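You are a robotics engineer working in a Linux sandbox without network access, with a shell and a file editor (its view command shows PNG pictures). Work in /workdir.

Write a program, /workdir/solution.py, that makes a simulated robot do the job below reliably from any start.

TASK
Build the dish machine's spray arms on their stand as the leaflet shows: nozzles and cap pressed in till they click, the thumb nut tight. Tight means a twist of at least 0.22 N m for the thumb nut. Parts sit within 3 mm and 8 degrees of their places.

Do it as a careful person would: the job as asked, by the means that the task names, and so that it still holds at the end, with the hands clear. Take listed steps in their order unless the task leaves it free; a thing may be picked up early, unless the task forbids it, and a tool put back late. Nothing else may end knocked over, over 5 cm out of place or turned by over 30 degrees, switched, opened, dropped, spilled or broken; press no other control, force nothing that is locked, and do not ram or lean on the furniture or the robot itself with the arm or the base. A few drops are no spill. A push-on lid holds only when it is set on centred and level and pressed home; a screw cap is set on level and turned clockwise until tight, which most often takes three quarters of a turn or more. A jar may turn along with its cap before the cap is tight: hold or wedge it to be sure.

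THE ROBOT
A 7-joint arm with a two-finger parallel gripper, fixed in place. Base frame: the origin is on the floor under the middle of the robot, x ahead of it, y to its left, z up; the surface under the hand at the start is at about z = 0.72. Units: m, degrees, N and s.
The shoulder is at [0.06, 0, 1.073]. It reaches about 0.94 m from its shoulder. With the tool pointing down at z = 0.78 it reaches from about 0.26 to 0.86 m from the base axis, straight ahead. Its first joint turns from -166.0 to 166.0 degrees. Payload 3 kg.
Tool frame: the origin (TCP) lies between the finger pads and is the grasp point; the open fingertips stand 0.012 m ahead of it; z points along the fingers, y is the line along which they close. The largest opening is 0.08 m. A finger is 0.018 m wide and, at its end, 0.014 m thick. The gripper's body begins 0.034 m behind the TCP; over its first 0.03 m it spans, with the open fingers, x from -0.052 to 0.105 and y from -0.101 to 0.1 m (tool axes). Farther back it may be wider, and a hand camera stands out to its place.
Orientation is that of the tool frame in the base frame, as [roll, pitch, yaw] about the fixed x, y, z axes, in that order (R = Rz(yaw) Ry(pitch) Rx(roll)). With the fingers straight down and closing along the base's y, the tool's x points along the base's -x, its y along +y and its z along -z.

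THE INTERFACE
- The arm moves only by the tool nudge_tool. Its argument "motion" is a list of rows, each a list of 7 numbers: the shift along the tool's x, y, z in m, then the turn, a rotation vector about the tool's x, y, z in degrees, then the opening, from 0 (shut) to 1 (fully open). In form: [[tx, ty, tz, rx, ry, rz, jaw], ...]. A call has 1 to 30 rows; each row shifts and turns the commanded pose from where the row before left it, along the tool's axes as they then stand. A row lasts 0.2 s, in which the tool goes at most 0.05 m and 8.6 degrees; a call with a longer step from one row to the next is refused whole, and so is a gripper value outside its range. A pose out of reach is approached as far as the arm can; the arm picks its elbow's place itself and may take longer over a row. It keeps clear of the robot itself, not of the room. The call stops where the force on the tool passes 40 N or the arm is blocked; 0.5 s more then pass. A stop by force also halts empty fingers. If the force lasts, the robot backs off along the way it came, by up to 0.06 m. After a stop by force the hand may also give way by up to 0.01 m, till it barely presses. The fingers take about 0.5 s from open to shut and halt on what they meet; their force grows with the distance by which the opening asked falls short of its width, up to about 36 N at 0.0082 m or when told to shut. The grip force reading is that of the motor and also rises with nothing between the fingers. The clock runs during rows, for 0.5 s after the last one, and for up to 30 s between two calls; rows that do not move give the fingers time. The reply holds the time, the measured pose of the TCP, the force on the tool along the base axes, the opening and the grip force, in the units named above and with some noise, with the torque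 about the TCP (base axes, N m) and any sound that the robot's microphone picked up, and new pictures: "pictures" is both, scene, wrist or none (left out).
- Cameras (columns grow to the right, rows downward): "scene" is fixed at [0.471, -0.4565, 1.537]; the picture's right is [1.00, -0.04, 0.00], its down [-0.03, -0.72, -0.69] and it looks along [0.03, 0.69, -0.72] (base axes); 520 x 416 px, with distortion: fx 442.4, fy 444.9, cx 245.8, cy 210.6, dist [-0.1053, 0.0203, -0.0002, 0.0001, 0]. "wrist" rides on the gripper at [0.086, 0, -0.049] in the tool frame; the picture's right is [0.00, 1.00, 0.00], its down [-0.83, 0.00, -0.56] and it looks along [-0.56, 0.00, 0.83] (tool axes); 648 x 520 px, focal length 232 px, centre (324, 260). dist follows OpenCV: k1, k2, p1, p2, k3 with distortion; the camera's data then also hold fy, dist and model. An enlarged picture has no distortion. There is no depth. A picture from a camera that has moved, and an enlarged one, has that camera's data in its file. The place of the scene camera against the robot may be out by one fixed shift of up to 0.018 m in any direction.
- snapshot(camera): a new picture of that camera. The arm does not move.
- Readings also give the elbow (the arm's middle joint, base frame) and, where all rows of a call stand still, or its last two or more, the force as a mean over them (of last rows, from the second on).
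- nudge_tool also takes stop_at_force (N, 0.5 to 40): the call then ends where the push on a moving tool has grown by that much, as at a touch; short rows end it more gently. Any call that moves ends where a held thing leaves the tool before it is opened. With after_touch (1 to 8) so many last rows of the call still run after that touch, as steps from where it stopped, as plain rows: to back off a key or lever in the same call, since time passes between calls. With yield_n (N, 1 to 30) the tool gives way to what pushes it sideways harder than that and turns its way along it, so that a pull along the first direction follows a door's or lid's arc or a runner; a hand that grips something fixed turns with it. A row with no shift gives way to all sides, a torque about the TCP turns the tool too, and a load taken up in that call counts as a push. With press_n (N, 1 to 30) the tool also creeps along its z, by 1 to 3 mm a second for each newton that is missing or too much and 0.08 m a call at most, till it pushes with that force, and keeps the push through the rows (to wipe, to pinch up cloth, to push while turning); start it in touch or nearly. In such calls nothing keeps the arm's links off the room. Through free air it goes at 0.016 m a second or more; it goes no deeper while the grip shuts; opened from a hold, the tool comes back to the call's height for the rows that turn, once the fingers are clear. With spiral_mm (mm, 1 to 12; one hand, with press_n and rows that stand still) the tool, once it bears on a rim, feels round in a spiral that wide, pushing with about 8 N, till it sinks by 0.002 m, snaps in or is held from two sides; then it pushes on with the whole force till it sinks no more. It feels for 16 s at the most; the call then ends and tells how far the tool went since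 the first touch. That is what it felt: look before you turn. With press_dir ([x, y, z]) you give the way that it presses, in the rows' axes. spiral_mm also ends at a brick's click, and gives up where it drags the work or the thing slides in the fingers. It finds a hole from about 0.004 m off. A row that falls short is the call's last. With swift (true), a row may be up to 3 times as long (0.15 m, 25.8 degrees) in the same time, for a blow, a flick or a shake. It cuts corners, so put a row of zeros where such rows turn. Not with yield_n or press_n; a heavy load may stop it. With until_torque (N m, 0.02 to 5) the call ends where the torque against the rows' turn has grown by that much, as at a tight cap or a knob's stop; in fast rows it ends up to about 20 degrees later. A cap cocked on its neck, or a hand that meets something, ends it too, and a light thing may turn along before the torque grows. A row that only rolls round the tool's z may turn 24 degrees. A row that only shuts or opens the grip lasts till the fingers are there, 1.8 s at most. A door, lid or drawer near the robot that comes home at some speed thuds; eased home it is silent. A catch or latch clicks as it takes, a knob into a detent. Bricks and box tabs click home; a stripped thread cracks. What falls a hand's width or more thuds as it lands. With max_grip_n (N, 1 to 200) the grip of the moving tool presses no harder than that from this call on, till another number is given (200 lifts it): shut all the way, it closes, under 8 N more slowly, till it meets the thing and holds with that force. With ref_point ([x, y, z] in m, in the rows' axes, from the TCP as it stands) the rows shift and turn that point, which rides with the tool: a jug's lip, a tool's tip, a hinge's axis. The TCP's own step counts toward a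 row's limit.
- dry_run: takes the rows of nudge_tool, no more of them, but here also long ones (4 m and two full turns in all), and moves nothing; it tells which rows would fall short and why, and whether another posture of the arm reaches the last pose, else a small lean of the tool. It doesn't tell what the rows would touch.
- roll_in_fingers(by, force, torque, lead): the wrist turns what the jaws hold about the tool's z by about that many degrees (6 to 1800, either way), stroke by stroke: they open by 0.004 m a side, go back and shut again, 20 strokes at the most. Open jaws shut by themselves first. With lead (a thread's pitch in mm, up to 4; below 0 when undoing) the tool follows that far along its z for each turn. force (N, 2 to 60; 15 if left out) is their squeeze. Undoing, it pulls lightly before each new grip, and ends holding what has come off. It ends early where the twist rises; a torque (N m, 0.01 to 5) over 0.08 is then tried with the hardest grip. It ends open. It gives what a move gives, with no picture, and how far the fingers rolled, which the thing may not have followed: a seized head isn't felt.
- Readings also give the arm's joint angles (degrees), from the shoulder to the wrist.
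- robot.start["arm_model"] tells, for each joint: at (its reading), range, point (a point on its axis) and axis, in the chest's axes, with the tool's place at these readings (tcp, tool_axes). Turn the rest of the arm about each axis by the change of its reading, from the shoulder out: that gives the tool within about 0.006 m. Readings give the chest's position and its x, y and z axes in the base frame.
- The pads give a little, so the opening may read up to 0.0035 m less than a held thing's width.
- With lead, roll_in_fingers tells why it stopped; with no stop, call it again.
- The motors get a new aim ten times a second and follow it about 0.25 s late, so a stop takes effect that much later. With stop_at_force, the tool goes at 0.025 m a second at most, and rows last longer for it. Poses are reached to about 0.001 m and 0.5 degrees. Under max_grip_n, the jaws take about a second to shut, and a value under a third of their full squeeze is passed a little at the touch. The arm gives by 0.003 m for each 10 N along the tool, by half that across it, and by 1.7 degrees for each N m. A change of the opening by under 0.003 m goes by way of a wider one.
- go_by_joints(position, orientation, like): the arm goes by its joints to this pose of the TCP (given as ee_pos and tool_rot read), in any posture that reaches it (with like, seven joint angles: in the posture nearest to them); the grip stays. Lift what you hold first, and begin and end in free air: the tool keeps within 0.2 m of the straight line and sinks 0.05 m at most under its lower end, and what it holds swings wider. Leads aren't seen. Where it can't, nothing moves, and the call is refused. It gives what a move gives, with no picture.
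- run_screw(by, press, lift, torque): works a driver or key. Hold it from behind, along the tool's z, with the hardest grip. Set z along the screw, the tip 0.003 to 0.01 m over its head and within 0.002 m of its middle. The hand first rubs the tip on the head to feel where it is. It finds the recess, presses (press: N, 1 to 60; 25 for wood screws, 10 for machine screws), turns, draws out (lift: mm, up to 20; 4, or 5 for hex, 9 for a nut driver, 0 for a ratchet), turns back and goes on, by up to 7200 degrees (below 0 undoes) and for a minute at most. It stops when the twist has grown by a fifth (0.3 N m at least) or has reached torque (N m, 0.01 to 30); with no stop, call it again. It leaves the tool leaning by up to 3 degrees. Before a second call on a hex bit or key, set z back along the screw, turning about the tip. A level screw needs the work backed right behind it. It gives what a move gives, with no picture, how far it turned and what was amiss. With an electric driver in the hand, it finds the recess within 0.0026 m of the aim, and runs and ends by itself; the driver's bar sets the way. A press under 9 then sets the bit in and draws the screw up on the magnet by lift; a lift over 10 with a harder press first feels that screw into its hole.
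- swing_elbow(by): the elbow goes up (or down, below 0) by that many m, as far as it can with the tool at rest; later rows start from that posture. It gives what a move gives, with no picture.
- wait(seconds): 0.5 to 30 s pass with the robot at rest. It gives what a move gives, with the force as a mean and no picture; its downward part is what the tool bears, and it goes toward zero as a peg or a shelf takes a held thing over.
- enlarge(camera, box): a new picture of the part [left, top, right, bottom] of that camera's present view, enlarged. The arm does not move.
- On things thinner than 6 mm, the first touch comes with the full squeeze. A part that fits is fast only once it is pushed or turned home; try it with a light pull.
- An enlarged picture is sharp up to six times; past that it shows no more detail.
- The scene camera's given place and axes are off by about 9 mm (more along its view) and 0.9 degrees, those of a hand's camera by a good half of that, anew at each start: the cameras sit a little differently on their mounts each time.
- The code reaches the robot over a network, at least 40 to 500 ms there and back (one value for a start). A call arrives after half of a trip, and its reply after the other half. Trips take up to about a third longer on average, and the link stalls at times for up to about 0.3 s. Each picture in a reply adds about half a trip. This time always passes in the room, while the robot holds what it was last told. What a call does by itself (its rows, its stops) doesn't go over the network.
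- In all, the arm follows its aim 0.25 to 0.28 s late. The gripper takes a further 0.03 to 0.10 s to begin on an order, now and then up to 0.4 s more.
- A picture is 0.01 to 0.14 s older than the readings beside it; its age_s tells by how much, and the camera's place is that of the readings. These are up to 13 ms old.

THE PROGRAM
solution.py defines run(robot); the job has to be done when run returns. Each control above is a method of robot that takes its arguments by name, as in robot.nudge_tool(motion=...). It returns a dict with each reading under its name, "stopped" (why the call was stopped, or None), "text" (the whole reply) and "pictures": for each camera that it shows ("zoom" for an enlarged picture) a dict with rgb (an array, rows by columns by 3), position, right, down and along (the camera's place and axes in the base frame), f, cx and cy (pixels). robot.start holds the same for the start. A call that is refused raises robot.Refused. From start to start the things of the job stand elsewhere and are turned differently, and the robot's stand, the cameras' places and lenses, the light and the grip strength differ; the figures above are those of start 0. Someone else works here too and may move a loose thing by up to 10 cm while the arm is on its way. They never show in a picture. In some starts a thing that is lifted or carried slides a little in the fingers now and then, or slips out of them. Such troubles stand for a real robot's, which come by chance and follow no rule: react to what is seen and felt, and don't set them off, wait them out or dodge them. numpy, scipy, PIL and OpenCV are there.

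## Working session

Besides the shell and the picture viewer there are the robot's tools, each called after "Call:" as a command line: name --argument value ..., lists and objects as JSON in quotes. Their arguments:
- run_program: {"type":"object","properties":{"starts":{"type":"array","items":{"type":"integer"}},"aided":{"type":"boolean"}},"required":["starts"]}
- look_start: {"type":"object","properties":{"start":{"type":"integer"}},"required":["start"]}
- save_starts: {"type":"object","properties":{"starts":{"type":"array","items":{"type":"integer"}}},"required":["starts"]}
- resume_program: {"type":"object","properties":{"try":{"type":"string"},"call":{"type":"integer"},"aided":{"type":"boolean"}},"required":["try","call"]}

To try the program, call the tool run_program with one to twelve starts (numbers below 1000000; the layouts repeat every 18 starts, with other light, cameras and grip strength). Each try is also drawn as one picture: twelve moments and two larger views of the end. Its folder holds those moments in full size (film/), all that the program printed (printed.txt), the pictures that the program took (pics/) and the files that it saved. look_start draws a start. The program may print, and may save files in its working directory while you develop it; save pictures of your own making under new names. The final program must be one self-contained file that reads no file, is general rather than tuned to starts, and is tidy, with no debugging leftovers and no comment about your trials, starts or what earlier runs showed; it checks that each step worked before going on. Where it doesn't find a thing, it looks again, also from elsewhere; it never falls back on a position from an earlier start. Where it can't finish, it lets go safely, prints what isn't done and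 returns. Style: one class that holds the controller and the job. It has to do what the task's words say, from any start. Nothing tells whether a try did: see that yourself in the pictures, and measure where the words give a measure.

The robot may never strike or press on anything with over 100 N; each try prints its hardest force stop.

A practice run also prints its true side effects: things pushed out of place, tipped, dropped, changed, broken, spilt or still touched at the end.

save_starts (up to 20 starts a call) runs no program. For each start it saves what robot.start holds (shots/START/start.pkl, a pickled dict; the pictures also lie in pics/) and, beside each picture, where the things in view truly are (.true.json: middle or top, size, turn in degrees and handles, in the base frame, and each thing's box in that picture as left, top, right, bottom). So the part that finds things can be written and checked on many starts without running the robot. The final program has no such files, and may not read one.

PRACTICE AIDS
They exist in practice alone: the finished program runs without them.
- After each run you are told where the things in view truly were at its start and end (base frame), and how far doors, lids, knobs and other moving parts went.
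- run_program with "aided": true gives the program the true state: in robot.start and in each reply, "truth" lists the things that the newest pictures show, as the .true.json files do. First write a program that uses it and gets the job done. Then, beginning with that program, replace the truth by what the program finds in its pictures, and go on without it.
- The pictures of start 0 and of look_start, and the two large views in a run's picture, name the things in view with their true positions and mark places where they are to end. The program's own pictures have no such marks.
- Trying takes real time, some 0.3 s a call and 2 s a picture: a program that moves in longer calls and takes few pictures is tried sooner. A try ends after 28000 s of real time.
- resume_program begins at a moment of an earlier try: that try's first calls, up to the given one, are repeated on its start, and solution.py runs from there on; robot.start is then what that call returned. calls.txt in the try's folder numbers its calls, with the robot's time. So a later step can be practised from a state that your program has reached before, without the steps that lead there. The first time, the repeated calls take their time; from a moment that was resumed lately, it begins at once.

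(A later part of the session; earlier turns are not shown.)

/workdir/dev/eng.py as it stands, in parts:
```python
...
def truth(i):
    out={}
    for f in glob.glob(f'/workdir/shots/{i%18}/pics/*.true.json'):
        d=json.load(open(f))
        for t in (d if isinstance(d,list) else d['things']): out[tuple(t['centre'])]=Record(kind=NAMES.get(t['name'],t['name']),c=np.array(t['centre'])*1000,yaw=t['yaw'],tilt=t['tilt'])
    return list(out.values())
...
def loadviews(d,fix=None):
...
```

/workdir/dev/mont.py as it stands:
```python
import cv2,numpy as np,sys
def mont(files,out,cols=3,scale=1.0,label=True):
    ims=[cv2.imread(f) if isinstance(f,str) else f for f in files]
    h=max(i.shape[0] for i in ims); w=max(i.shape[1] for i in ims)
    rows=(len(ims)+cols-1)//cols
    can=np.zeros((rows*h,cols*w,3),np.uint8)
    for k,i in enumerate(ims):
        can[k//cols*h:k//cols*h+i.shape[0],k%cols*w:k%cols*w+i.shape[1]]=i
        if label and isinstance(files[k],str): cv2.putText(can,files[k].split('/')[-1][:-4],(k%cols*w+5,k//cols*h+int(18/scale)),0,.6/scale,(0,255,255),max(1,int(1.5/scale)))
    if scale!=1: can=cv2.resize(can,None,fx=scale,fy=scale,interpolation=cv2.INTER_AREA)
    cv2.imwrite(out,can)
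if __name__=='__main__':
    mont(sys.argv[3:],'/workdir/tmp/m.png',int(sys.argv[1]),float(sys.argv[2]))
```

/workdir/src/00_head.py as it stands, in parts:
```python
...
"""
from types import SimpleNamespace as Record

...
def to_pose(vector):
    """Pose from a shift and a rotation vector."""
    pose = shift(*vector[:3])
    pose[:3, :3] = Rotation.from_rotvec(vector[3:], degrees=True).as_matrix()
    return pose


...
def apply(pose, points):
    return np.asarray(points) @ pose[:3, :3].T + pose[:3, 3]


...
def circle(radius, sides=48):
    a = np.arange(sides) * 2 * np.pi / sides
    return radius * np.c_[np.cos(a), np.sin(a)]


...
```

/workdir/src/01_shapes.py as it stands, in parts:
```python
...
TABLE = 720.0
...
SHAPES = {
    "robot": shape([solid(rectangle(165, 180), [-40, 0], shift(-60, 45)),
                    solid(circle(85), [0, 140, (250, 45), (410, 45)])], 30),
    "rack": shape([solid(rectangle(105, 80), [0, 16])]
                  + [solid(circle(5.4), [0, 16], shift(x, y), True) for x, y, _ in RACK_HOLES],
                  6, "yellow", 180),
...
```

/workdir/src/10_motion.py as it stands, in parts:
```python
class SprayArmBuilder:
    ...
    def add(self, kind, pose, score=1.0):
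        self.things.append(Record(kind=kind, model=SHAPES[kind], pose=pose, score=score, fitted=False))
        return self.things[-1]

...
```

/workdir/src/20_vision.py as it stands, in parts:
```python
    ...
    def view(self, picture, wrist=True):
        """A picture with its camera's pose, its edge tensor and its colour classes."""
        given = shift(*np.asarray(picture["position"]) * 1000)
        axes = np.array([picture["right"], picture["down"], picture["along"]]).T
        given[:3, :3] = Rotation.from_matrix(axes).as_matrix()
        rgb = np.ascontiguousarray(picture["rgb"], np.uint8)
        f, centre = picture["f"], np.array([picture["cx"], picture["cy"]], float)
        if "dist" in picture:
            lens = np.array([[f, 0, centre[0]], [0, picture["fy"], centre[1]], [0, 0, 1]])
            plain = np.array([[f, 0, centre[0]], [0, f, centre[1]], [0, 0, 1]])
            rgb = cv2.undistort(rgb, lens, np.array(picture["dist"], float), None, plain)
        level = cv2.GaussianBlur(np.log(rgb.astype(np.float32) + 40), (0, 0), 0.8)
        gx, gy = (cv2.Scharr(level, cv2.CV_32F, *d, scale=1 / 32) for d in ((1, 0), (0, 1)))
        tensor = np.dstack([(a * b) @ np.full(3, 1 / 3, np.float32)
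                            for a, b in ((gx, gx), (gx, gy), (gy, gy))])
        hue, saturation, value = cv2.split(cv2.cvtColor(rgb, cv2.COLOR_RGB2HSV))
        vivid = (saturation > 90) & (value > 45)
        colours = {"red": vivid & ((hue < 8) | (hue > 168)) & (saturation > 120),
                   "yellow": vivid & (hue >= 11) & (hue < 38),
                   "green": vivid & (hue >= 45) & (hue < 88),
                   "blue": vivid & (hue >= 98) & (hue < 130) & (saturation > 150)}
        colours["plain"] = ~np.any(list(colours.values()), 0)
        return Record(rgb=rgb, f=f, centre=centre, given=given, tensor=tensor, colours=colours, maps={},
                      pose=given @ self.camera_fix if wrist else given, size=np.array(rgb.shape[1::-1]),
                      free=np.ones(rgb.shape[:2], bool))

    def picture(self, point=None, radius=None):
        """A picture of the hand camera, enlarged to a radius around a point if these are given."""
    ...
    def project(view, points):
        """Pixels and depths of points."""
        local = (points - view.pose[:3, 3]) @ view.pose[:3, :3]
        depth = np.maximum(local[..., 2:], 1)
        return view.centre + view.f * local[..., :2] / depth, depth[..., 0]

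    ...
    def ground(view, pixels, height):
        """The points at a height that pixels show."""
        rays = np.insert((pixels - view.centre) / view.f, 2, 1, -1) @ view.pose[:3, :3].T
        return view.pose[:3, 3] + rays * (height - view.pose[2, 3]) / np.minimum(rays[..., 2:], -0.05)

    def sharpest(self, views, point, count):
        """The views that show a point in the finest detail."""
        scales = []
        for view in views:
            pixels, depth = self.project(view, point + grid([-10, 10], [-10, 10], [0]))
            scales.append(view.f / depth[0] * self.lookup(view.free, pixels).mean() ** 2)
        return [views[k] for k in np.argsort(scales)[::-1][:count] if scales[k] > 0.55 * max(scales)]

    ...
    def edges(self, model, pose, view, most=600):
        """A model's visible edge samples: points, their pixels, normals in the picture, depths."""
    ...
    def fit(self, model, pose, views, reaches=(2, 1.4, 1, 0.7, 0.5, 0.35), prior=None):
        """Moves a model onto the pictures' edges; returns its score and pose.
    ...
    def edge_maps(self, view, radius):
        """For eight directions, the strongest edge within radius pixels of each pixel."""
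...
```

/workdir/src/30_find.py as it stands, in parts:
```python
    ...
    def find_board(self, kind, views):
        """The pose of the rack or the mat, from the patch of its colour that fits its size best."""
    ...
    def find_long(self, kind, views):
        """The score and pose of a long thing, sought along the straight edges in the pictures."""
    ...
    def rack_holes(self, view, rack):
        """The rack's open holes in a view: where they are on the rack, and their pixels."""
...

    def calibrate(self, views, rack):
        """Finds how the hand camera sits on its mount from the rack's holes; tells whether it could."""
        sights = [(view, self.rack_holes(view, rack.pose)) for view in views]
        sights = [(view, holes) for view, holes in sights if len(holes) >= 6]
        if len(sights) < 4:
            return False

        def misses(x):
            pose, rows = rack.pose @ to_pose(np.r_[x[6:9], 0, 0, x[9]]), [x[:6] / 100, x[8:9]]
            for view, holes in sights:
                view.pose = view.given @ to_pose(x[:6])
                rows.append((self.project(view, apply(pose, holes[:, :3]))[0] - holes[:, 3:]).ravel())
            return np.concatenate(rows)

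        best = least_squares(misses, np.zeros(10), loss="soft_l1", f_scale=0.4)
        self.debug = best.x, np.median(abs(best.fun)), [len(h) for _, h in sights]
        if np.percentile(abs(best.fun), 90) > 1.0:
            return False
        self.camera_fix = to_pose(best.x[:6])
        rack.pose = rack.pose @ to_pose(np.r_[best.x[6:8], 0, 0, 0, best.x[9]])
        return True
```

View /workdir/tmp/m.png

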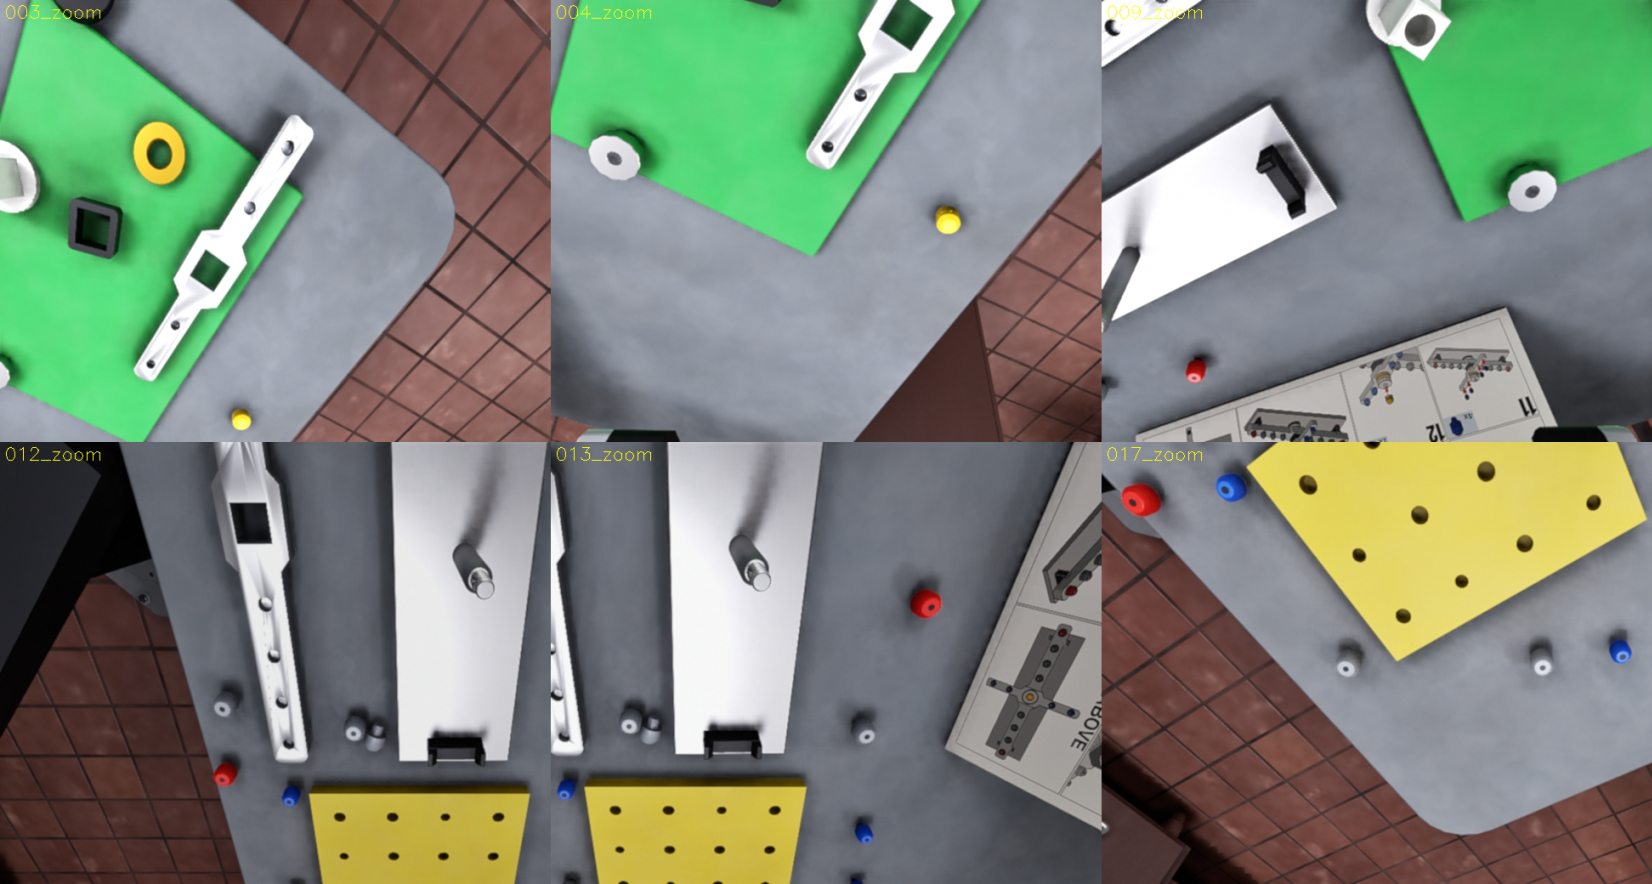

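```bash
cd /workdir && python3 - <<'E'
import re
p='src/20_vision.py'; s=open(p).read()
s=s.replace('np.array([picture["cx"], picture["cy"]], float)','np.array([picture["cx"], picture["cy"]]) - 0.5')
open(p,'w').write(s)
p='src/00_head.py'; s=open(p).read()
s=s.replace('from types import','from collections import Counter\nfrom types import')
open(p,'w').write(s)
p='src/01_shapes.py'; s=open(p).read()
s=s.rstrip('\n')+'''
NOZZLES = ("wash nozzle", "corner nozzle", "rinse nozzle")
SMALL_PARTS = Counter({"thrust ring": 1, "hub": 1, "spacer": 1, "collar": 1, "thumb nut": 1, "cap": 1,
                       "wash nozzle": 6, "corner nozzle": 2, "rinse nozzle": 4})


'''
open(p,'w').write(s)
p='src/30_find.py'; s=open(p).read()
i=s.index('    def calibrate')
s=s[:i]+'''    def calibrate(self, views, rack):
        """Finds how the hand camera sits on its mount from the rack's holes; tells whether it could."""
        for view in self.sharpest(views, rack.pose[:3, 3], 8):
            if "holes" not in view.maps:
                view.maps["holes"] = self.rack_holes(view, rack.pose)
        sights = [(view, view.maps["holes"]) for view in views if len(view.maps.get("holes", ())) >= 6]

        def misses(x):
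            pose, rows = rack.pose @ to_pose(np.r_[x[6:9], 0, 0, x[9]]), [x[:3] / 30, x[3:6] / 3, x[8:9] * 3]
            for view in views:
                view.pose = view.given @ to_pose(x[:6])
            for view, holes in sights:
                rows.append((self.project(view, apply(pose, holes[:, :3]))[0] - holes[:, 3:]).ravel())
            return np.concatenate(rows)

        best = least_squares(misses, np.zeros(10), loss="soft_l1", f_scale=0.4)
        self.debug = best.x, np.median(abs(best.fun)), [len(h) for _, h in sights]
        good = len(sights) >= 2 and np.percentile(abs(best.fun), 90) < 1.0
        if good:
            self.camera_fix = to_pose(best.x[:6])
            rack.pose = rack.pose @ to_pose(np.r_[best.x[6:8], 0, 0, 0, best.x[9]])
        for view in views:
            view.pose = view.given @ self.camera_fix
        return good

    def novelties(self, views):
        """Spots where the views show a small closed outline that no known thing explains."""
        spots = []
        for view in views:
            unknown = np.uint8(view.free)
            for thing in self.things:
                if thing.kind in ("rack", "mat", "stand"):
                    _, pixels, _, depths = self.edges(thing.model, thing.pose, view, 2000)
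                    for pixel, depth in zip(np.clip(pixels, -99, 999), np.maximum(depths, 60)):
                        cv2.circle(unknown, tuple(map(int, pixel)), int(2 + 2 * view.f / depth), 0, -1)
                elif thing is not self.held:
                    pixels, depths = self.project(view, apply(thing.pose, thing.model.points))
                    if (depths > 10).sum() > 2:
                        hull = cv2.convexHull(np.int32(pixels[depths > 10]))
                        cv2.polylines(cv2.fillConvexPoly(unknown, hull, 0), [hull], True, 0, 5)
            scale = view.f / norm(self.ground(view, view.size / 2, TABLE) - view.pose[:3, 3])
            window = np.ones((int(11 * scale) * 2 + 1,) * 2, np.uint8)
            ways = [cv2.dilate(cv2.blur(edges * unknown, (3, 3)), window) for edges in self.edge_maps(view, 0)]
            closed = cv2.GaussianBlur(np.sort(ways, 0)[:4].mean(0) / 255, (0, 0), 4 * scale)
            peaks = (closed == cv2.dilate(closed, window)) & (closed > 0.06) & (unknown > 0)
            spots += zip(closed[peaks], self.ground(view, np.argwhere(peaks)[:, ::-1], TABLE + 16))
        kept = []
        for worth, spot in sorted(spots, key=lambda s: -s[0]):
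            if norm(spot[:2]) < 1050 and all(norm(spot - other) > 14 for _, other in kept):
                kept.append((worth, spot))
        return kept

'''
open(p,'w').write(s)
E
cat > dev/t6.py <<'E'
exec(open('/workdir/dev/eng.py').read())
def boot(d):
    b,V,C=loadviews(d); W=V[0:12:3]
    rack=b.add('rack',b.find_board('rack',W)); t=time.time()
    print(d,b.calibrate(V[:12],rack),*b.debug)
    print(d,b.calibrate(V[:15],rack),*b.debug)
    M=b.find_board('mat',W); sc,M=b.fit(SHAPES['mat'],M,V[:6],(8,5,3,2,1),(M,np.eye(3),(9,9,.1,.1,.1,5))); b.add('mat',M)
    for k in ('leaflet','stand','wash arm','rinse arm'):
        sc,P=b.find_long(k,W); b.add(k,P,sc)
    return b,V,C
if __name__=='__main__':
  ims=[]
  for d in sys.argv[1:]:
    i=int(d.split('start')[1]); b,V,C=boot(d); T=[v for k,v in enumerate(V[:12]) if k%3]
    t=time.time(); N=b.novelties(T); print(len(N),round(time.time()-t,1))
    tr=[x for x in truth(i) if x.kind in SMALL_PARTS]
    print(' '.join('%.2f:%s'%(w,','.join('%s/%d'%(x.kind[:4],norm((x.c-s)[:2])) for x in tr if norm((x.c-s)[:2])<25)) for w,s in N))
    print('missed',[(x.kind,x.c) for x in tr if min(norm((x.c-s)[:2]) for w,s in N)>15])
    v=b.view(C[0][2]['pictures']['scene'],False); im=v.rgb[...,::-1].copy()
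    for w,s in N: cv2.circle(im,tuple(map(int,b.project(v,s)[0])),int(w*25)+1,(255,0,255),1)
    ims.append(im)
  mont(ims,'/workdir/tmp/m.png',3)
E
python3 dev/t6.py 013_start{0,6,9,12,14,15}
```

```text
013_start0 True [  0.15   3.19  -5.16  -0.69   0.14   0.37  -2.5  -19.3   -0.     0.07] 0.046872675184999935 [12, 7, 9, 10]
013_start0 True [-1.21 -2.4  -9.32 -0.61  0.09  0.35  0.26  7.73 -0.01 -0.  ] 0.10331222880563473 [12, 7, 9, 10, 12, 12, 11]
346 0.8
0.96:hub/1 0.96:thum/1 0.93: 0.92: 0.92: 0.92: 0.92:corn/1 0.92: 0.91: 0.91:wash/11 0.91:thru/5 0.90: 0.90:cap/3 0.90:wash/10 0.89:wash/3 0.89:wash/6 0.88:spac/20 0.88:wash/12 0.88:wash/11 0.88: 0.87:wash/4 0.87: 0.86: 0.86: 0.85: 0.85: 0.85:coll/7 0.84: 0.84: 0.83:spac/18 0.83: 0.82: 0.82:spac/15 0.81: 0.80: 0.79: 0.78: 0.78: 0.77: 0.77: 0.77: 0.76: 0.76: 0.76: 0.75:coll/17 0.74: 0.74: 0.74: 0.74: 0.73: 0.73: 0.72: 0.72: 0.72:hub/23 0.71: 0.71:hub/13 0.71: 0.71: 0.70: 0.70: 0.70: 0.70: 0.70: 0.70: 0.69: 0.69: 0.69: 0.69: 0.68: 0.68: 0.68:hub/24 0.68: 0.68: 0.68: 0.68: 0.67: 0.67: 0.67: 0.66: 0.66: 0.66: 0.66: 0.66: 0.66: 0.66: 0.65: 0.65: 0.64: 0.64: 0.64: 0.64:thum/16 0.64: 0.64: 0.64: 0.63: 0.63: 0.63: 0.63: 0.63: 0.62: 0.62: 0.62: 0.61: 0.61: 0.60: 0.60: 0.60: 0.60: 0.60: 0.60: 0.60: 0.59: 0.59: 0.59: 0.59: 0.58: 0.58: 0.57: 0.57: 0.57: 0.57: 0.57: 0.56: 0.56: 0.56: 0.55: 0.55: 0.55: 0.55: 0.55: 0.55: 0.54: 0.54: 0.53: 0.53: 0.53: 0.53: 0.53: 0.53: 0.53: 0.52: 0.51: 0.51: 0.51: 0.51:thru/20 0.51: 0.50: 0.50: 0.50: 0.49: 0.48: 0.48: 0.45: 0.45: 0.45: 0.44: 0.44: 0.43: 0.43: 0.43: 0.43: 0.42: 0.41: 0.41: 0.41: 0.40: 0.40:thum/13 0.40: 0.37: 0.36: 0.36: 0.35: 0.35: 0.35: 0.35: 0.35: 0.35: 0.34: 0.33: 0.32: 0.32: 0.32: 0.31: 0.30: 0.30: 0.30: 0.30: 0.29: 0.28: 0.27: 0.27: 0.27: 0.26: 0.25: 0.25: 0.24: 0.24: 0.24: 0.24: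 0.23: 0.23: 0.23: 0.23: 0.22: 0.22: 0.22: 0.22: 0.22: 0.21: 0.21: 0.20: 0.20: 0.20: 0.20: 0.20: 0.20: 0.19: 0.19: 0.18: 0.18: 0.18: 0.18: 0.18: 0.17: 0.17: 0.17: 0.16: 0.16: 0.16: 0.16: 0.16: 0.15: 0.15: 0.15: 0.15: 0.15: 0.15: 0.15: 0.14: 0.14: 0.14: 0.14: 0.14: 0.14: 0.13: 0.13: 0.13: 0.13: 0.13: 0.13: 0.13: 0.12: 0.12: 0.12: 0.12: 0.12: 0.12: 0.12: 0.12: 0.12: 0.12: 0.12: 0.12: 0.12: 0.12: 0.12: 0.12: 0.11: 0.11: 0.11: 0.11: 0.11: 0.11: 0.11: 0.11: 0.11: 0.11: 0.11: 0.10: 0.10: 0.10: 0.10: 0.10: 0.10: 0.10: 0.10: 0.10: 0.10: 0.10: 0.10: 0.10: 0.10: 0.10: 0.10: 0.10: 0.10: 0.10: 0.09: 0.09: 0.09: 0.09: 0.09: 0.09: 0.09: 0.09: 0.09: 0.09: 0.09: 0.09: 0.09: 0.09: 0.09: 0.08: 0.08: 0.08: 0.08: 0.08: 0.08: 0.08: 0.08: 0.08: 0.08: 0.08: 0.08: 0.08: 0.08: 0.08: 0.08: 0.08: 0.08: 0.07: 0.07: 0.07: 0.07: 0.07: 0.07: 0.07: 0.07: 0.07: 0.07: 0.07: 0.06: 0.06: 0.06: 0.06: 0.06:
missed [('spacer', array([352., 558., 740.]))]
013_start6 True [ 1.84  0.55 -6.54 -0.37 -0.4  -0.1   0.37 -0.11 -0.    0.06] 0.07138464994949345 [9, 9, 6]
013_start6 True [ 2.91 -0.67 -7.72 -0.31 -0.03 -0.66 -0.73 -2.94 -0.04  0.71] 0.10994060396689065 [9, 9, 6, 11, 10, 11]
340 0.5
0.95:coll/2 0.94:thru/10 0.93: 0.92:corn/0 0.92: 0.91:wash/4 0.91:thum/7 0.91:wash/2 0.91: 0.91:wash/1 0.90: 0.90: 0.90: 0.90: 0.89:cap/3 0.89: 0.88:wash/2 0.87:wash/4 0.87:thum/12 0.85: 0.84: 0.82: 0.82: 0.82: 0.79: 0.78:spac/16 0.78:spac/13 0.77: 0.76: 0.76: 0.75: 0.75: 0.75: 0.75: 0.75: 0.75: 0.74: 0.74:spac/15 0.73: 0.73: 0.73: 0.73: 0.73: 0.72: 0.72: 0.72: 0.71: 0.71:coll/22 0.70:hub/16 0.70: 0.70: 0.69: 0.68: 0.68: 0.68: 0.68: 0.68: 0.67: 0.67: 0.67: 0.67: 0.67: 0.67: 0.66: 0.66: 0.65: 0.65: 0.65: 0.65: 0.64: 0.64: 0.64: 0.64: 0.63: 0.63: 0.63: 0.63: 0.63: 0.63: 0.62: 0.62: 0.62: 0.62: 0.62: 0.62: 0.62: 0.61: 0.61: 0.61: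 0.61: 0.61: 0.61: 0.61: 0.60: 0.60: 0.60: 0.60: 0.59: 0.59: 0.59: 0.58: 0.58: 0.58: 0.57: 0.56: 0.56: 0.56: 0.56: 0.56: 0.56: 0.56: 0.55: 0.55: 0.55: 0.55: 0.55: 0.55: 0.55: 0.54: 0.54: 0.54: 0.54: 0.54: 0.54: 0.54: 0.53: 0.53: 0.52: 0.52: 0.52: 0.51: 0.51: 0.51: 0.51: 0.51: 0.50: 0.50: 0.49: 0.48: 0.48: 0.47: 0.47: 0.45: 0.45: 0.44: 0.44: 0.44: 0.44: 0.44: 0.42: 0.40: 0.37: 0.36: 0.36: 0.35: 0.35: 0.34: 0.34: 0.33: 0.32: 0.32: 0.31: 0.31: 0.31: 0.30: 0.30: 0.30: 0.30: 0.30: 0.30: 0.30: 0.29: 0.29: 0.29: 0.29: 0.29: 0.29: 0.28: 0.28: 0.28: 0.28:cap/24 0.28: 0.27: 0.27: 0.26: 0.26: 0.26: 0.26: 0.26: 0.25: 0.25: 0.25: 0.25: 0.24: 0.24: 0.24: 0.24: 0.24: 0.24: 0.23: 0.23: 0.23: 0.23: 0.23: 0.23: 0.23: 0.23: 0.22: 0.22: 0.22: 0.22: 0.22: 0.22: 0.22: 0.22: 0.21: 0.21: 0.21: 0.21: 0.21: 0.21: 0.21: 0.21: 0.21: 0.20: 0.20: 0.20: 0.20: 0.20: 0.19: 0.19: 0.19: 0.19: 0.19: 0.18: 0.18: 0.18: 0.18: 0.18: 0.17: 0.17: 0.17: 0.17: 0.17: 0.17: 0.17: 0.16: 0.16: 0.16: 0.16: 0.16: 0.16: 0.16: 0.16: 0.15: 0.15: 0.15: 0.15: 0.15: 0.15: 0.15: 0.14: 0.14: 0.14: 0.14: 0.14: 0.14: 0.14: 0.14: 0.14: 0.13: 0.13: 0.13: 0.13: 0.13: 0.13: 0.13: 0.13: 0.12: 0.12: 0.12: 0.12: 0.12: 0.12: 0.12: 0.12: 0.12: 0.11: 0.11: 0.11: 0.11: 0.11: 0.11: 0.11: 0.11: 0.10: 0.10: 0.10: 0.10: 0.10: 0.10: 0.10: 0.09: 0.09: 0.09: 0.09: 0.09: 0.09: 0.09: 0.09: 0.09: 0.09: 0.09: 0.09: 0.08: 0.08: 0.08: 0.08: 0.08: 0.07: 0.07: 0.07: 0.07: 0.07: 0.07: 0.07: 0.07: 0.07: 0.07: 0.07: 0.07: 0.07: 0.07: 0.07: 0.06: 0.06: 0.06: 0.06: 0.06: 0.06:
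missed [('hub', array([353., -45., 755.])), ('wash nozzle', array([ 180., -525.,  739.]))]
013_start9 True [ 0.36  1.87 -2.69 -0.39 -1.01  0.52 -4.33 -1.62 -0.   -1.  ] 0.0403992542229048 [11, 10, 7, 8]
013_start9 True [-1.02 -0.39 -4.49 -0.35 -1.06  0.5  -0.88  3.5   0.01  0.01] 0.058941312466401996 [11, 10, 7, 8, 10, 12, 11]
307 0.5
0.92:thum/2 0.92:thru/3 0.91: 0.91: 0.91: 0.91: 0.90:corn/0 0.90:cap/1 0.90:wash/3 0.90:coll/5 0.89:wash/0 0.89: 0.89:hub/15 0.89: 0.89:wash/6 0.88:wash/4 0.88:wash/2 0.88:wash/3 0.87:hub/19 0.87:wash/14 0.86: 0.84: 0.83: 0.83: 0.82: 0.82: 0.81: 0.80:spac/12 0.79: 0.78: 0.77: 0.77: 0.75: 0.75: 0.74: 0.73: 0.73: 0.73: 0.73: 0.73: 0.72: 0.72: 0.71: 0.71: 0.71: 0.71: 0.71: 0.70: 0.70: 0.70: 0.69: 0.69: 0.69: 0.69: 0.68: 0.68: 0.68: 0.68: 0.67: 0.67: 0.66: 0.66: 0.65: 0.65: 0.65: 0.65: 0.65: 0.65: 0.64: 0.64: 0.64: 0.64: 0.64: 0.64: 0.64: 0.63: 0.63: 0.63: 0.62: 0.62: 0.62: 0.62: 0.61: 0.61: 0.61: 0.61: 0.61: 0.61: 0.60: 0.60: 0.60: 0.59: 0.59: 0.59: 0.59: 0.59: 0.58: 0.58: 0.58: 0.58: 0.58: 0.57: 0.57: 0.57: 0.57: 0.56: 0.56: 0.56: 0.56: 0.56: 0.56: 0.55: 0.55: 0.55: 0.54: 0.54: 0.54: 0.54: 0.54:hub/21 0.53: 0.53: 0.53: 0.53: 0.53: 0.52: 0.52: 0.52: 0.52: 0.52: 0.51: 0.50: 0.50: 0.49: 0.48: 0.48: 0.48: 0.47: 0.46: 0.46:thru/21 0.46: 0.46: 0.46: 0.45: 0.45: 0.45: 0.44: 0.43: 0.43: 0.43: 0.39: 0.39: 0.38: 0.37:thru/19 0.36: 0.35: 0.35: 0.35: 0.34: 0.34: 0.33: 0.33: 0.32: 0.32: 0.32: 0.32: 0.31: 0.31: 0.30: 0.30: 0.30: 0.30: 0.29: 0.29: 0.29: 0.29: 0.28: 0.28: 0.26: 0.25: 0.25: 0.24: 0.24: 0.24: 0.23: 0.22: 0.22: 0.22: 0.22: 0.21: 0.20: 0.20: 0.20: 0.20: 0.20: 0.19: 0.19: 0.19: 0.19: 0.19: 0.19: 0.19: 0.18: 0.18: 0.18: 0.18: 0.18: 0.18: 0.18: 0.18: 0.17: 0.17: 0.17: 0.17: 0.17: 0.17: 0.17: 0.16: 0.16: 0.16: 0.16: 0.16: 0.15: 0.15: 0.15: 0.15: 0.14: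 0.14: 0.14: 0.14: 0.14: 0.14: 0.14: 0.14: 0.14: 0.14: 0.14: 0.14: 0.14: 0.14: 0.14: 0.13: 0.13: 0.13: 0.13: 0.12: 0.12: 0.12: 0.12: 0.12: 0.12: 0.12: 0.12: 0.12: 0.12: 0.12: 0.12: 0.12: 0.11: 0.11: 0.11: 0.11: 0.11: 0.11: 0.11: 0.11: 0.11: 0.10: 0.10: 0.10: 0.10: 0.09: 0.09: 0.09: 0.09: 0.09: 0.09: 0.09: 0.09: 0.09: 0.09: 0.09: 0.09: 0.08: 0.08: 0.08: 0.08: 0.08: 0.08: 0.08: 0.08: 0.07: 0.07: 0.07: 0.07: 0.07: 0.07: 0.07: 0.07: 0.07: 0.07: 0.07: 0.07: 0.06: 0.06: 0.06: 0.06: 0.06:
missed [('hub', array([ 32., 421., 755.]))]
013_start12 True [-0.89 -3.57 10.02  0.21 -0.64 -0.07  4.61 -0.38  0.   -0.25] 0.032717920437022485 [11, 7, 8, 8]
013_start12 True [-1.83 -0.25 12.39  0.19 -0.45 -0.22  0.36  4.16  0.05  0.21] 0.06395887788325183 [11, 7, 8, 8, 12, 12, 11]
311 0.5
0.96:thum/1 0.93: 0.92:wash/2 0.92:wash/0 0.92:corn/3 0.91: 0.91:cap/4 0.91:wash/10 0.91: 0.90: 0.90: 0.90: 0.90: 0.90:coll/7 0.89:wash/0 0.89:wash/5 0.89:wash/1 0.88:thru/11 0.88: 0.88:thru/11 0.87:wash/22 0.84:spac/24 0.84:hub/14 0.83: 0.82: 0.81: 0.81: 0.80:spac/15 0.78: 0.78: 0.78:hub/17 0.77: 0.76: 0.76: 0.75: 0.75:thum/16 0.74: 0.73: 0.72: 0.72: 0.71: 0.71: 0.71:spac/23 0.70: 0.70: 0.70: 0.70: 0.70: 0.70: 0.69: 0.68: 0.68: 0.67: 0.67: 0.66: 0.66: 0.66: 0.65: 0.65: 0.65: 0.65: 0.65: 0.65: 0.64:thum/19 0.64: 0.64: 0.64: 0.63: 0.63: 0.63: 0.63: 0.62: 0.62: 0.62: 0.62:thum/19 0.61: 0.61: 0.61: 0.61: 0.61: 0.61: 0.61: 0.60: 0.60: 0.60: 0.59: 0.59: 0.59: 0.58: 0.58: 0.58: 0.58: 0.57: 0.57: 0.57: 0.57: 0.57: 0.57: 0.57: 0.56: 0.56: 0.56: 0.56: 0.56: 0.55: 0.55: 0.55: 0.55: 0.55: 0.55: 0.55: 0.55: 0.55: 0.54: 0.54: 0.54: 0.54: 0.54: 0.54: 0.53: 0.53: 0.53: 0.53: 0.52: 0.52: 0.52: 0.52: 0.52: 0.51: 0.50: 0.49: 0.49: 0.49: 0.49: 0.48: 0.48: 0.48: 0.48: 0.47: 0.46: 0.46: 0.45: 0.44: 0.44: 0.44: 0.44: 0.44: 0.42: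 0.42: 0.41: 0.40: 0.40: 0.40: 0.38: 0.38: 0.38: 0.37: 0.37: 0.37: 0.36: 0.35: 0.34: 0.34: 0.33: 0.33: 0.33: 0.32: 0.31: 0.30: 0.29: 0.29: 0.29: 0.28: 0.28: 0.28: 0.28: 0.28: 0.27: 0.27: 0.26: 0.26: 0.26: 0.25: 0.25: 0.25: 0.24: 0.24: 0.24: 0.24: 0.23: 0.23: 0.23: 0.22: 0.22: 0.21: 0.21: 0.21: 0.21: 0.21: 0.21: 0.21: 0.21: 0.21: 0.20: 0.20: 0.20: 0.20: 0.19: 0.19: 0.19: 0.19: 0.19: 0.18: 0.18: 0.18: 0.18: 0.18: 0.18: 0.17: 0.17: 0.17: 0.17: 0.16: 0.16: 0.16: 0.16: 0.15: 0.15: 0.15: 0.15: 0.15: 0.15: 0.15: 0.14: 0.14: 0.14: 0.14: 0.14: 0.14: 0.14: 0.14: 0.13: 0.13: 0.13: 0.13: 0.12: 0.12: 0.12: 0.12: 0.12: 0.12: 0.12: 0.12: 0.12: 0.12: 0.12: 0.11: 0.11: 0.11: 0.11: 0.11: 0.11: 0.11: 0.11: 0.10: 0.10: 0.10: 0.09: 0.09: 0.09: 0.09: 0.09: 0.09: 0.09: 0.09: 0.09: 0.09: 0.09: 0.08: 0.08: 0.08: 0.08: 0.08: 0.08: 0.08: 0.08: 0.08: 0.08: 0.08: 0.07: 0.07: 0.07: 0.07: 0.07: 0.07: 0.07: 0.07: 0.07: 0.07: 0.07: 0.07: 0.07: 0.07: 0.07: 0.06: 0.06: 0.06: 0.06: 0.06: 0.06: 0.06:
missed [('spacer', array([581.,  74., 737.]))]
013_start14 True [ 0.79 -3.9   8.18 -0.38  0.05  0.03  2.68 -3.42  0.    0.41] 0.02521738544544405 [11, 8]
013_start14 True [-0.1  -1.88  9.1  -0.27 -0.16  0.37  0.39 -1.85  0.   -0.39] 0.1645069899014402 [11, 8, 11, 11, 11]
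311 0.5
0.97: 0.95:coll/1 0.94:thru/2 0.93:corn/0 0.92: 0.92:wash/3 0.92: 0.91:corn/6 0.91: 0.91: 0.90: 0.90:wash/4 0.89:cap/9 0.89:wash/4 0.88:wash/12,wash/19 0.87: 0.86:wash/2 0.86:spac/19 0.85:wash/3 0.83:hub/21 0.83: 0.82:spac/18 0.79: 0.79: 0.78: 0.75: 0.75: 0.73: 0.73: 0.73: 0.72: 0.72: 0.71: 0.71: 0.71: 0.71: 0.71: 0.70: 0.70: 0.70: 0.69:hub/18 0.69: 0.69: 0.69: 0.68: 0.67: 0.67: 0.67: 0.66: 0.66: 0.66: 0.66: 0.65: 0.65: 0.65: 0.65: 0.65: 0.64: 0.64: 0.64: 0.64: 0.64: 0.63: 0.63:cap/23 0.63: 0.62: 0.62: 0.62: 0.62: 0.62: 0.62: 0.61: 0.61: 0.61: 0.61: 0.61: 0.61: 0.60: 0.60: 0.60: 0.59: 0.59: 0.59: 0.59: 0.59: 0.59: 0.58: 0.58: 0.58: 0.58: 0.56: 0.56: 0.56: 0.55: 0.55: 0.55: 0.54: 0.52: 0.52: 0.52: 0.51: 0.50: 0.50: 0.48: 0.47: 0.44: 0.44: 0.44: 0.43: 0.42: 0.41: 0.41: 0.41: 0.40: 0.40: 0.39: 0.39: 0.38: 0.38: 0.38: 0.38: 0.38:hub/23 0.37: 0.37: 0.36: 0.36: 0.36: 0.36: 0.36: 0.35: 0.35: 0.35: 0.34: 0.34: 0.33: 0.32: 0.31: 0.31: 0.31: 0.30: 0.30: 0.30: 0.30: 0.29: 0.28: 0.28: 0.28: 0.28: 0.28: 0.28: 0.27: 0.27: 0.27: 0.27: 0.27: 0.27: 0.26: 0.26: 0.25: 0.25: 0.25: 0.24: 0.24: 0.24: 0.23: 0.23: 0.23: 0.23: 0.23: 0.23: 0.22: 0.21: 0.21: 0.21: 0.21: 0.21: 0.21: 0.20: 0.20: 0.20: 0.20: 0.20: 0.20: 0.19: 0.19: 0.19: 0.19: 0.19: 0.19: 0.19: 0.19: 0.19: 0.19: 0.19: 0.19: 0.18: 0.18: 0.18: 0.17: 0.17: 0.17: 0.17: 0.17: 0.17: 0.17: 0.17: 0.16: 0.16: 0.16: 0.16: 0.16: 0.16: 0.16: 0.16: 0.16: 0.16: 0.15: 0.15: 0.15: 0.15: 0.15: 0.15: 0.15: 0.15: 0.14: 0.14: 0.14: 0.14: 0.14: 0.14: 0.14: 0.14: 0.14: 0.14: 0.13: 0.13: 0.13: 0.13: 0.13: 0.13: 0.13: 0.12: 0.12: 0.12: 0.12: 0.12: 0.12: 0.12: 0.12: 0.12: 0.12: 0.12: 0.12: 0.12: 0.12: 0.12: 0.11: 0.11: 0.11: 0.11: 0.11: 0.11: 0.11: 0.11: 0.11: 0.10: 0.10: 0.10: 0.10: 0.10: 0.10: 0.10: 0.10: 0.10: 0.10: 0.10: 0.09: 0.09: 0.09: 0.09: 0.09: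 0.09: 0.09: 0.09: 0.09: 0.09: 0.09: 0.08: 0.08: 0.08: 0.08: 0.08: 0.07: 0.07: 0.07: 0.07: 0.07: 0.07: 0.07: 0.07: 0.07: 0.07: 0.07: 0.07: 0.07: 0.06: 0.06: 0.06: 0.06: 0.06: 0.06:
missed [('hub', array([119., 518., 755.])), ('spacer', array([385., 703., 740.]))]
013_start15 True [-1.14 -2.65 -0.31  0.31 -0.11  0.14  2.95  3.08  0.    0.12] 0.057093837338726416 [8, 8, 8, 11]
013_start15 True [-0.1  -0.94  0.85  0.36 -0.22  0.29 -0.06 -1.7  -0.04 -0.18] 0.09411581670684654 [8, 8, 8, 11, 12, 12, 12]
303 0.5
0.93:hub/16 0.93:coll/5 0.93: 0.92: 0.91:wash/17,wash/5 0.91: 0.91:thum/3 0.91:corn/12 0.90: 0.89: 0.89: 0.89: 0.89:wash/3 0.88:cap/6 0.88:wash/3 0.88: 0.88:wash/1 0.87:thru/4 0.87: 0.86:spac/16 0.85:wash/0 0.83:wash/13 0.83: 0.83:wash/18 0.83: 0.83: 0.82:spac/21 0.82: 0.81: 0.81:spac/12 0.81: 0.81: 0.81:spac/17 0.81: 0.80: 0.80:wash/22 0.80:wash/19 0.80:thru/24 0.79: 0.79: 0.79: 0.79: 0.76: 0.75: 0.74: 0.74: 0.74: 0.74: 0.74: 0.73: 0.73: 0.73: 0.73: 0.73: 0.73: 0.72: 0.72: 0.72: 0.71: 0.71: 0.71: 0.71: 0.71: 0.71: 0.70: 0.70: 0.70: 0.70: 0.69: 0.69: 0.69: 0.69: 0.69: 0.69: 0.69: 0.68: 0.68:hub/14 0.68: 0.68: 0.68: 0.67: 0.67: 0.67: 0.67: 0.66: 0.66: 0.66: 0.65: 0.65: 0.65: 0.65: 0.64: 0.64: 0.64: 0.64: 0.64: 0.64: 0.64: 0.64: 0.64: 0.63: 0.63: 0.63: 0.63: 0.63: 0.63: 0.62: 0.62: 0.62: 0.62: 0.61: 0.61: 0.61: 0.61: 0.61: 0.61: 0.60: 0.60: 0.59: 0.59: 0.59: 0.58: 0.58: 0.58: 0.57: 0.57: 0.57: 0.57: 0.57: 0.57: 0.57: 0.56: 0.56: 0.56: 0.56: 0.56: 0.55: 0.55: 0.55:hub/13 0.54: 0.53: 0.52: 0.50: 0.50: 0.50: 0.50: 0.46: 0.46: 0.46: 0.46: 0.44: 0.44: 0.44: 0.43: 0.41: 0.41: 0.41: 0.41: 0.39: 0.39: 0.37: 0.36: 0.36: 0.36: 0.36: 0.36: 0.33: 0.33: 0.31: 0.31: 0.29: 0.28: 0.27: 0.27: 0.26: 0.25: 0.25: 0.25: 0.24: 0.24: 0.24: 0.24: 0.24: 0.22: 0.21: 0.21: 0.21: 0.21: 0.20: 0.20: 0.20: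 0.20: 0.19: 0.19: 0.19: 0.18: 0.18: 0.18: 0.18: 0.18: 0.18: 0.18: 0.17: 0.17: 0.17: 0.17: 0.17: 0.17: 0.16: 0.16: 0.16: 0.16: 0.16: 0.16: 0.16: 0.16: 0.16: 0.16: 0.15: 0.15: 0.15: 0.15: 0.15: 0.15: 0.14: 0.14: 0.14: 0.14: 0.14: 0.14: 0.14: 0.14: 0.14: 0.14: 0.14: 0.13: 0.13: 0.13: 0.13: 0.13: 0.13: 0.13: 0.13: 0.13: 0.13: 0.12: 0.12: 0.12: 0.12: 0.11: 0.11: 0.11: 0.11: 0.11: 0.11: 0.11: 0.11: 0.11: 0.11: 0.11: 0.10: 0.10: 0.10: 0.10: 0.10: 0.10: 0.09: 0.09: 0.09: 0.09: 0.09: 0.09: 0.09: 0.09: 0.09: 0.09: 0.09: 0.08: 0.08: 0.08: 0.08: 0.08: 0.08: 0.08: 0.08: 0.08: 0.08: 0.08: 0.08: 0.08: 0.08: 0.07: 0.07: 0.07: 0.07: 0.07: 0.07: 0.07: 0.07: 0.06: 0.06: 0.06: 0.06:
missed [('wash nozzle', array([417., 196., 729.]))]
```

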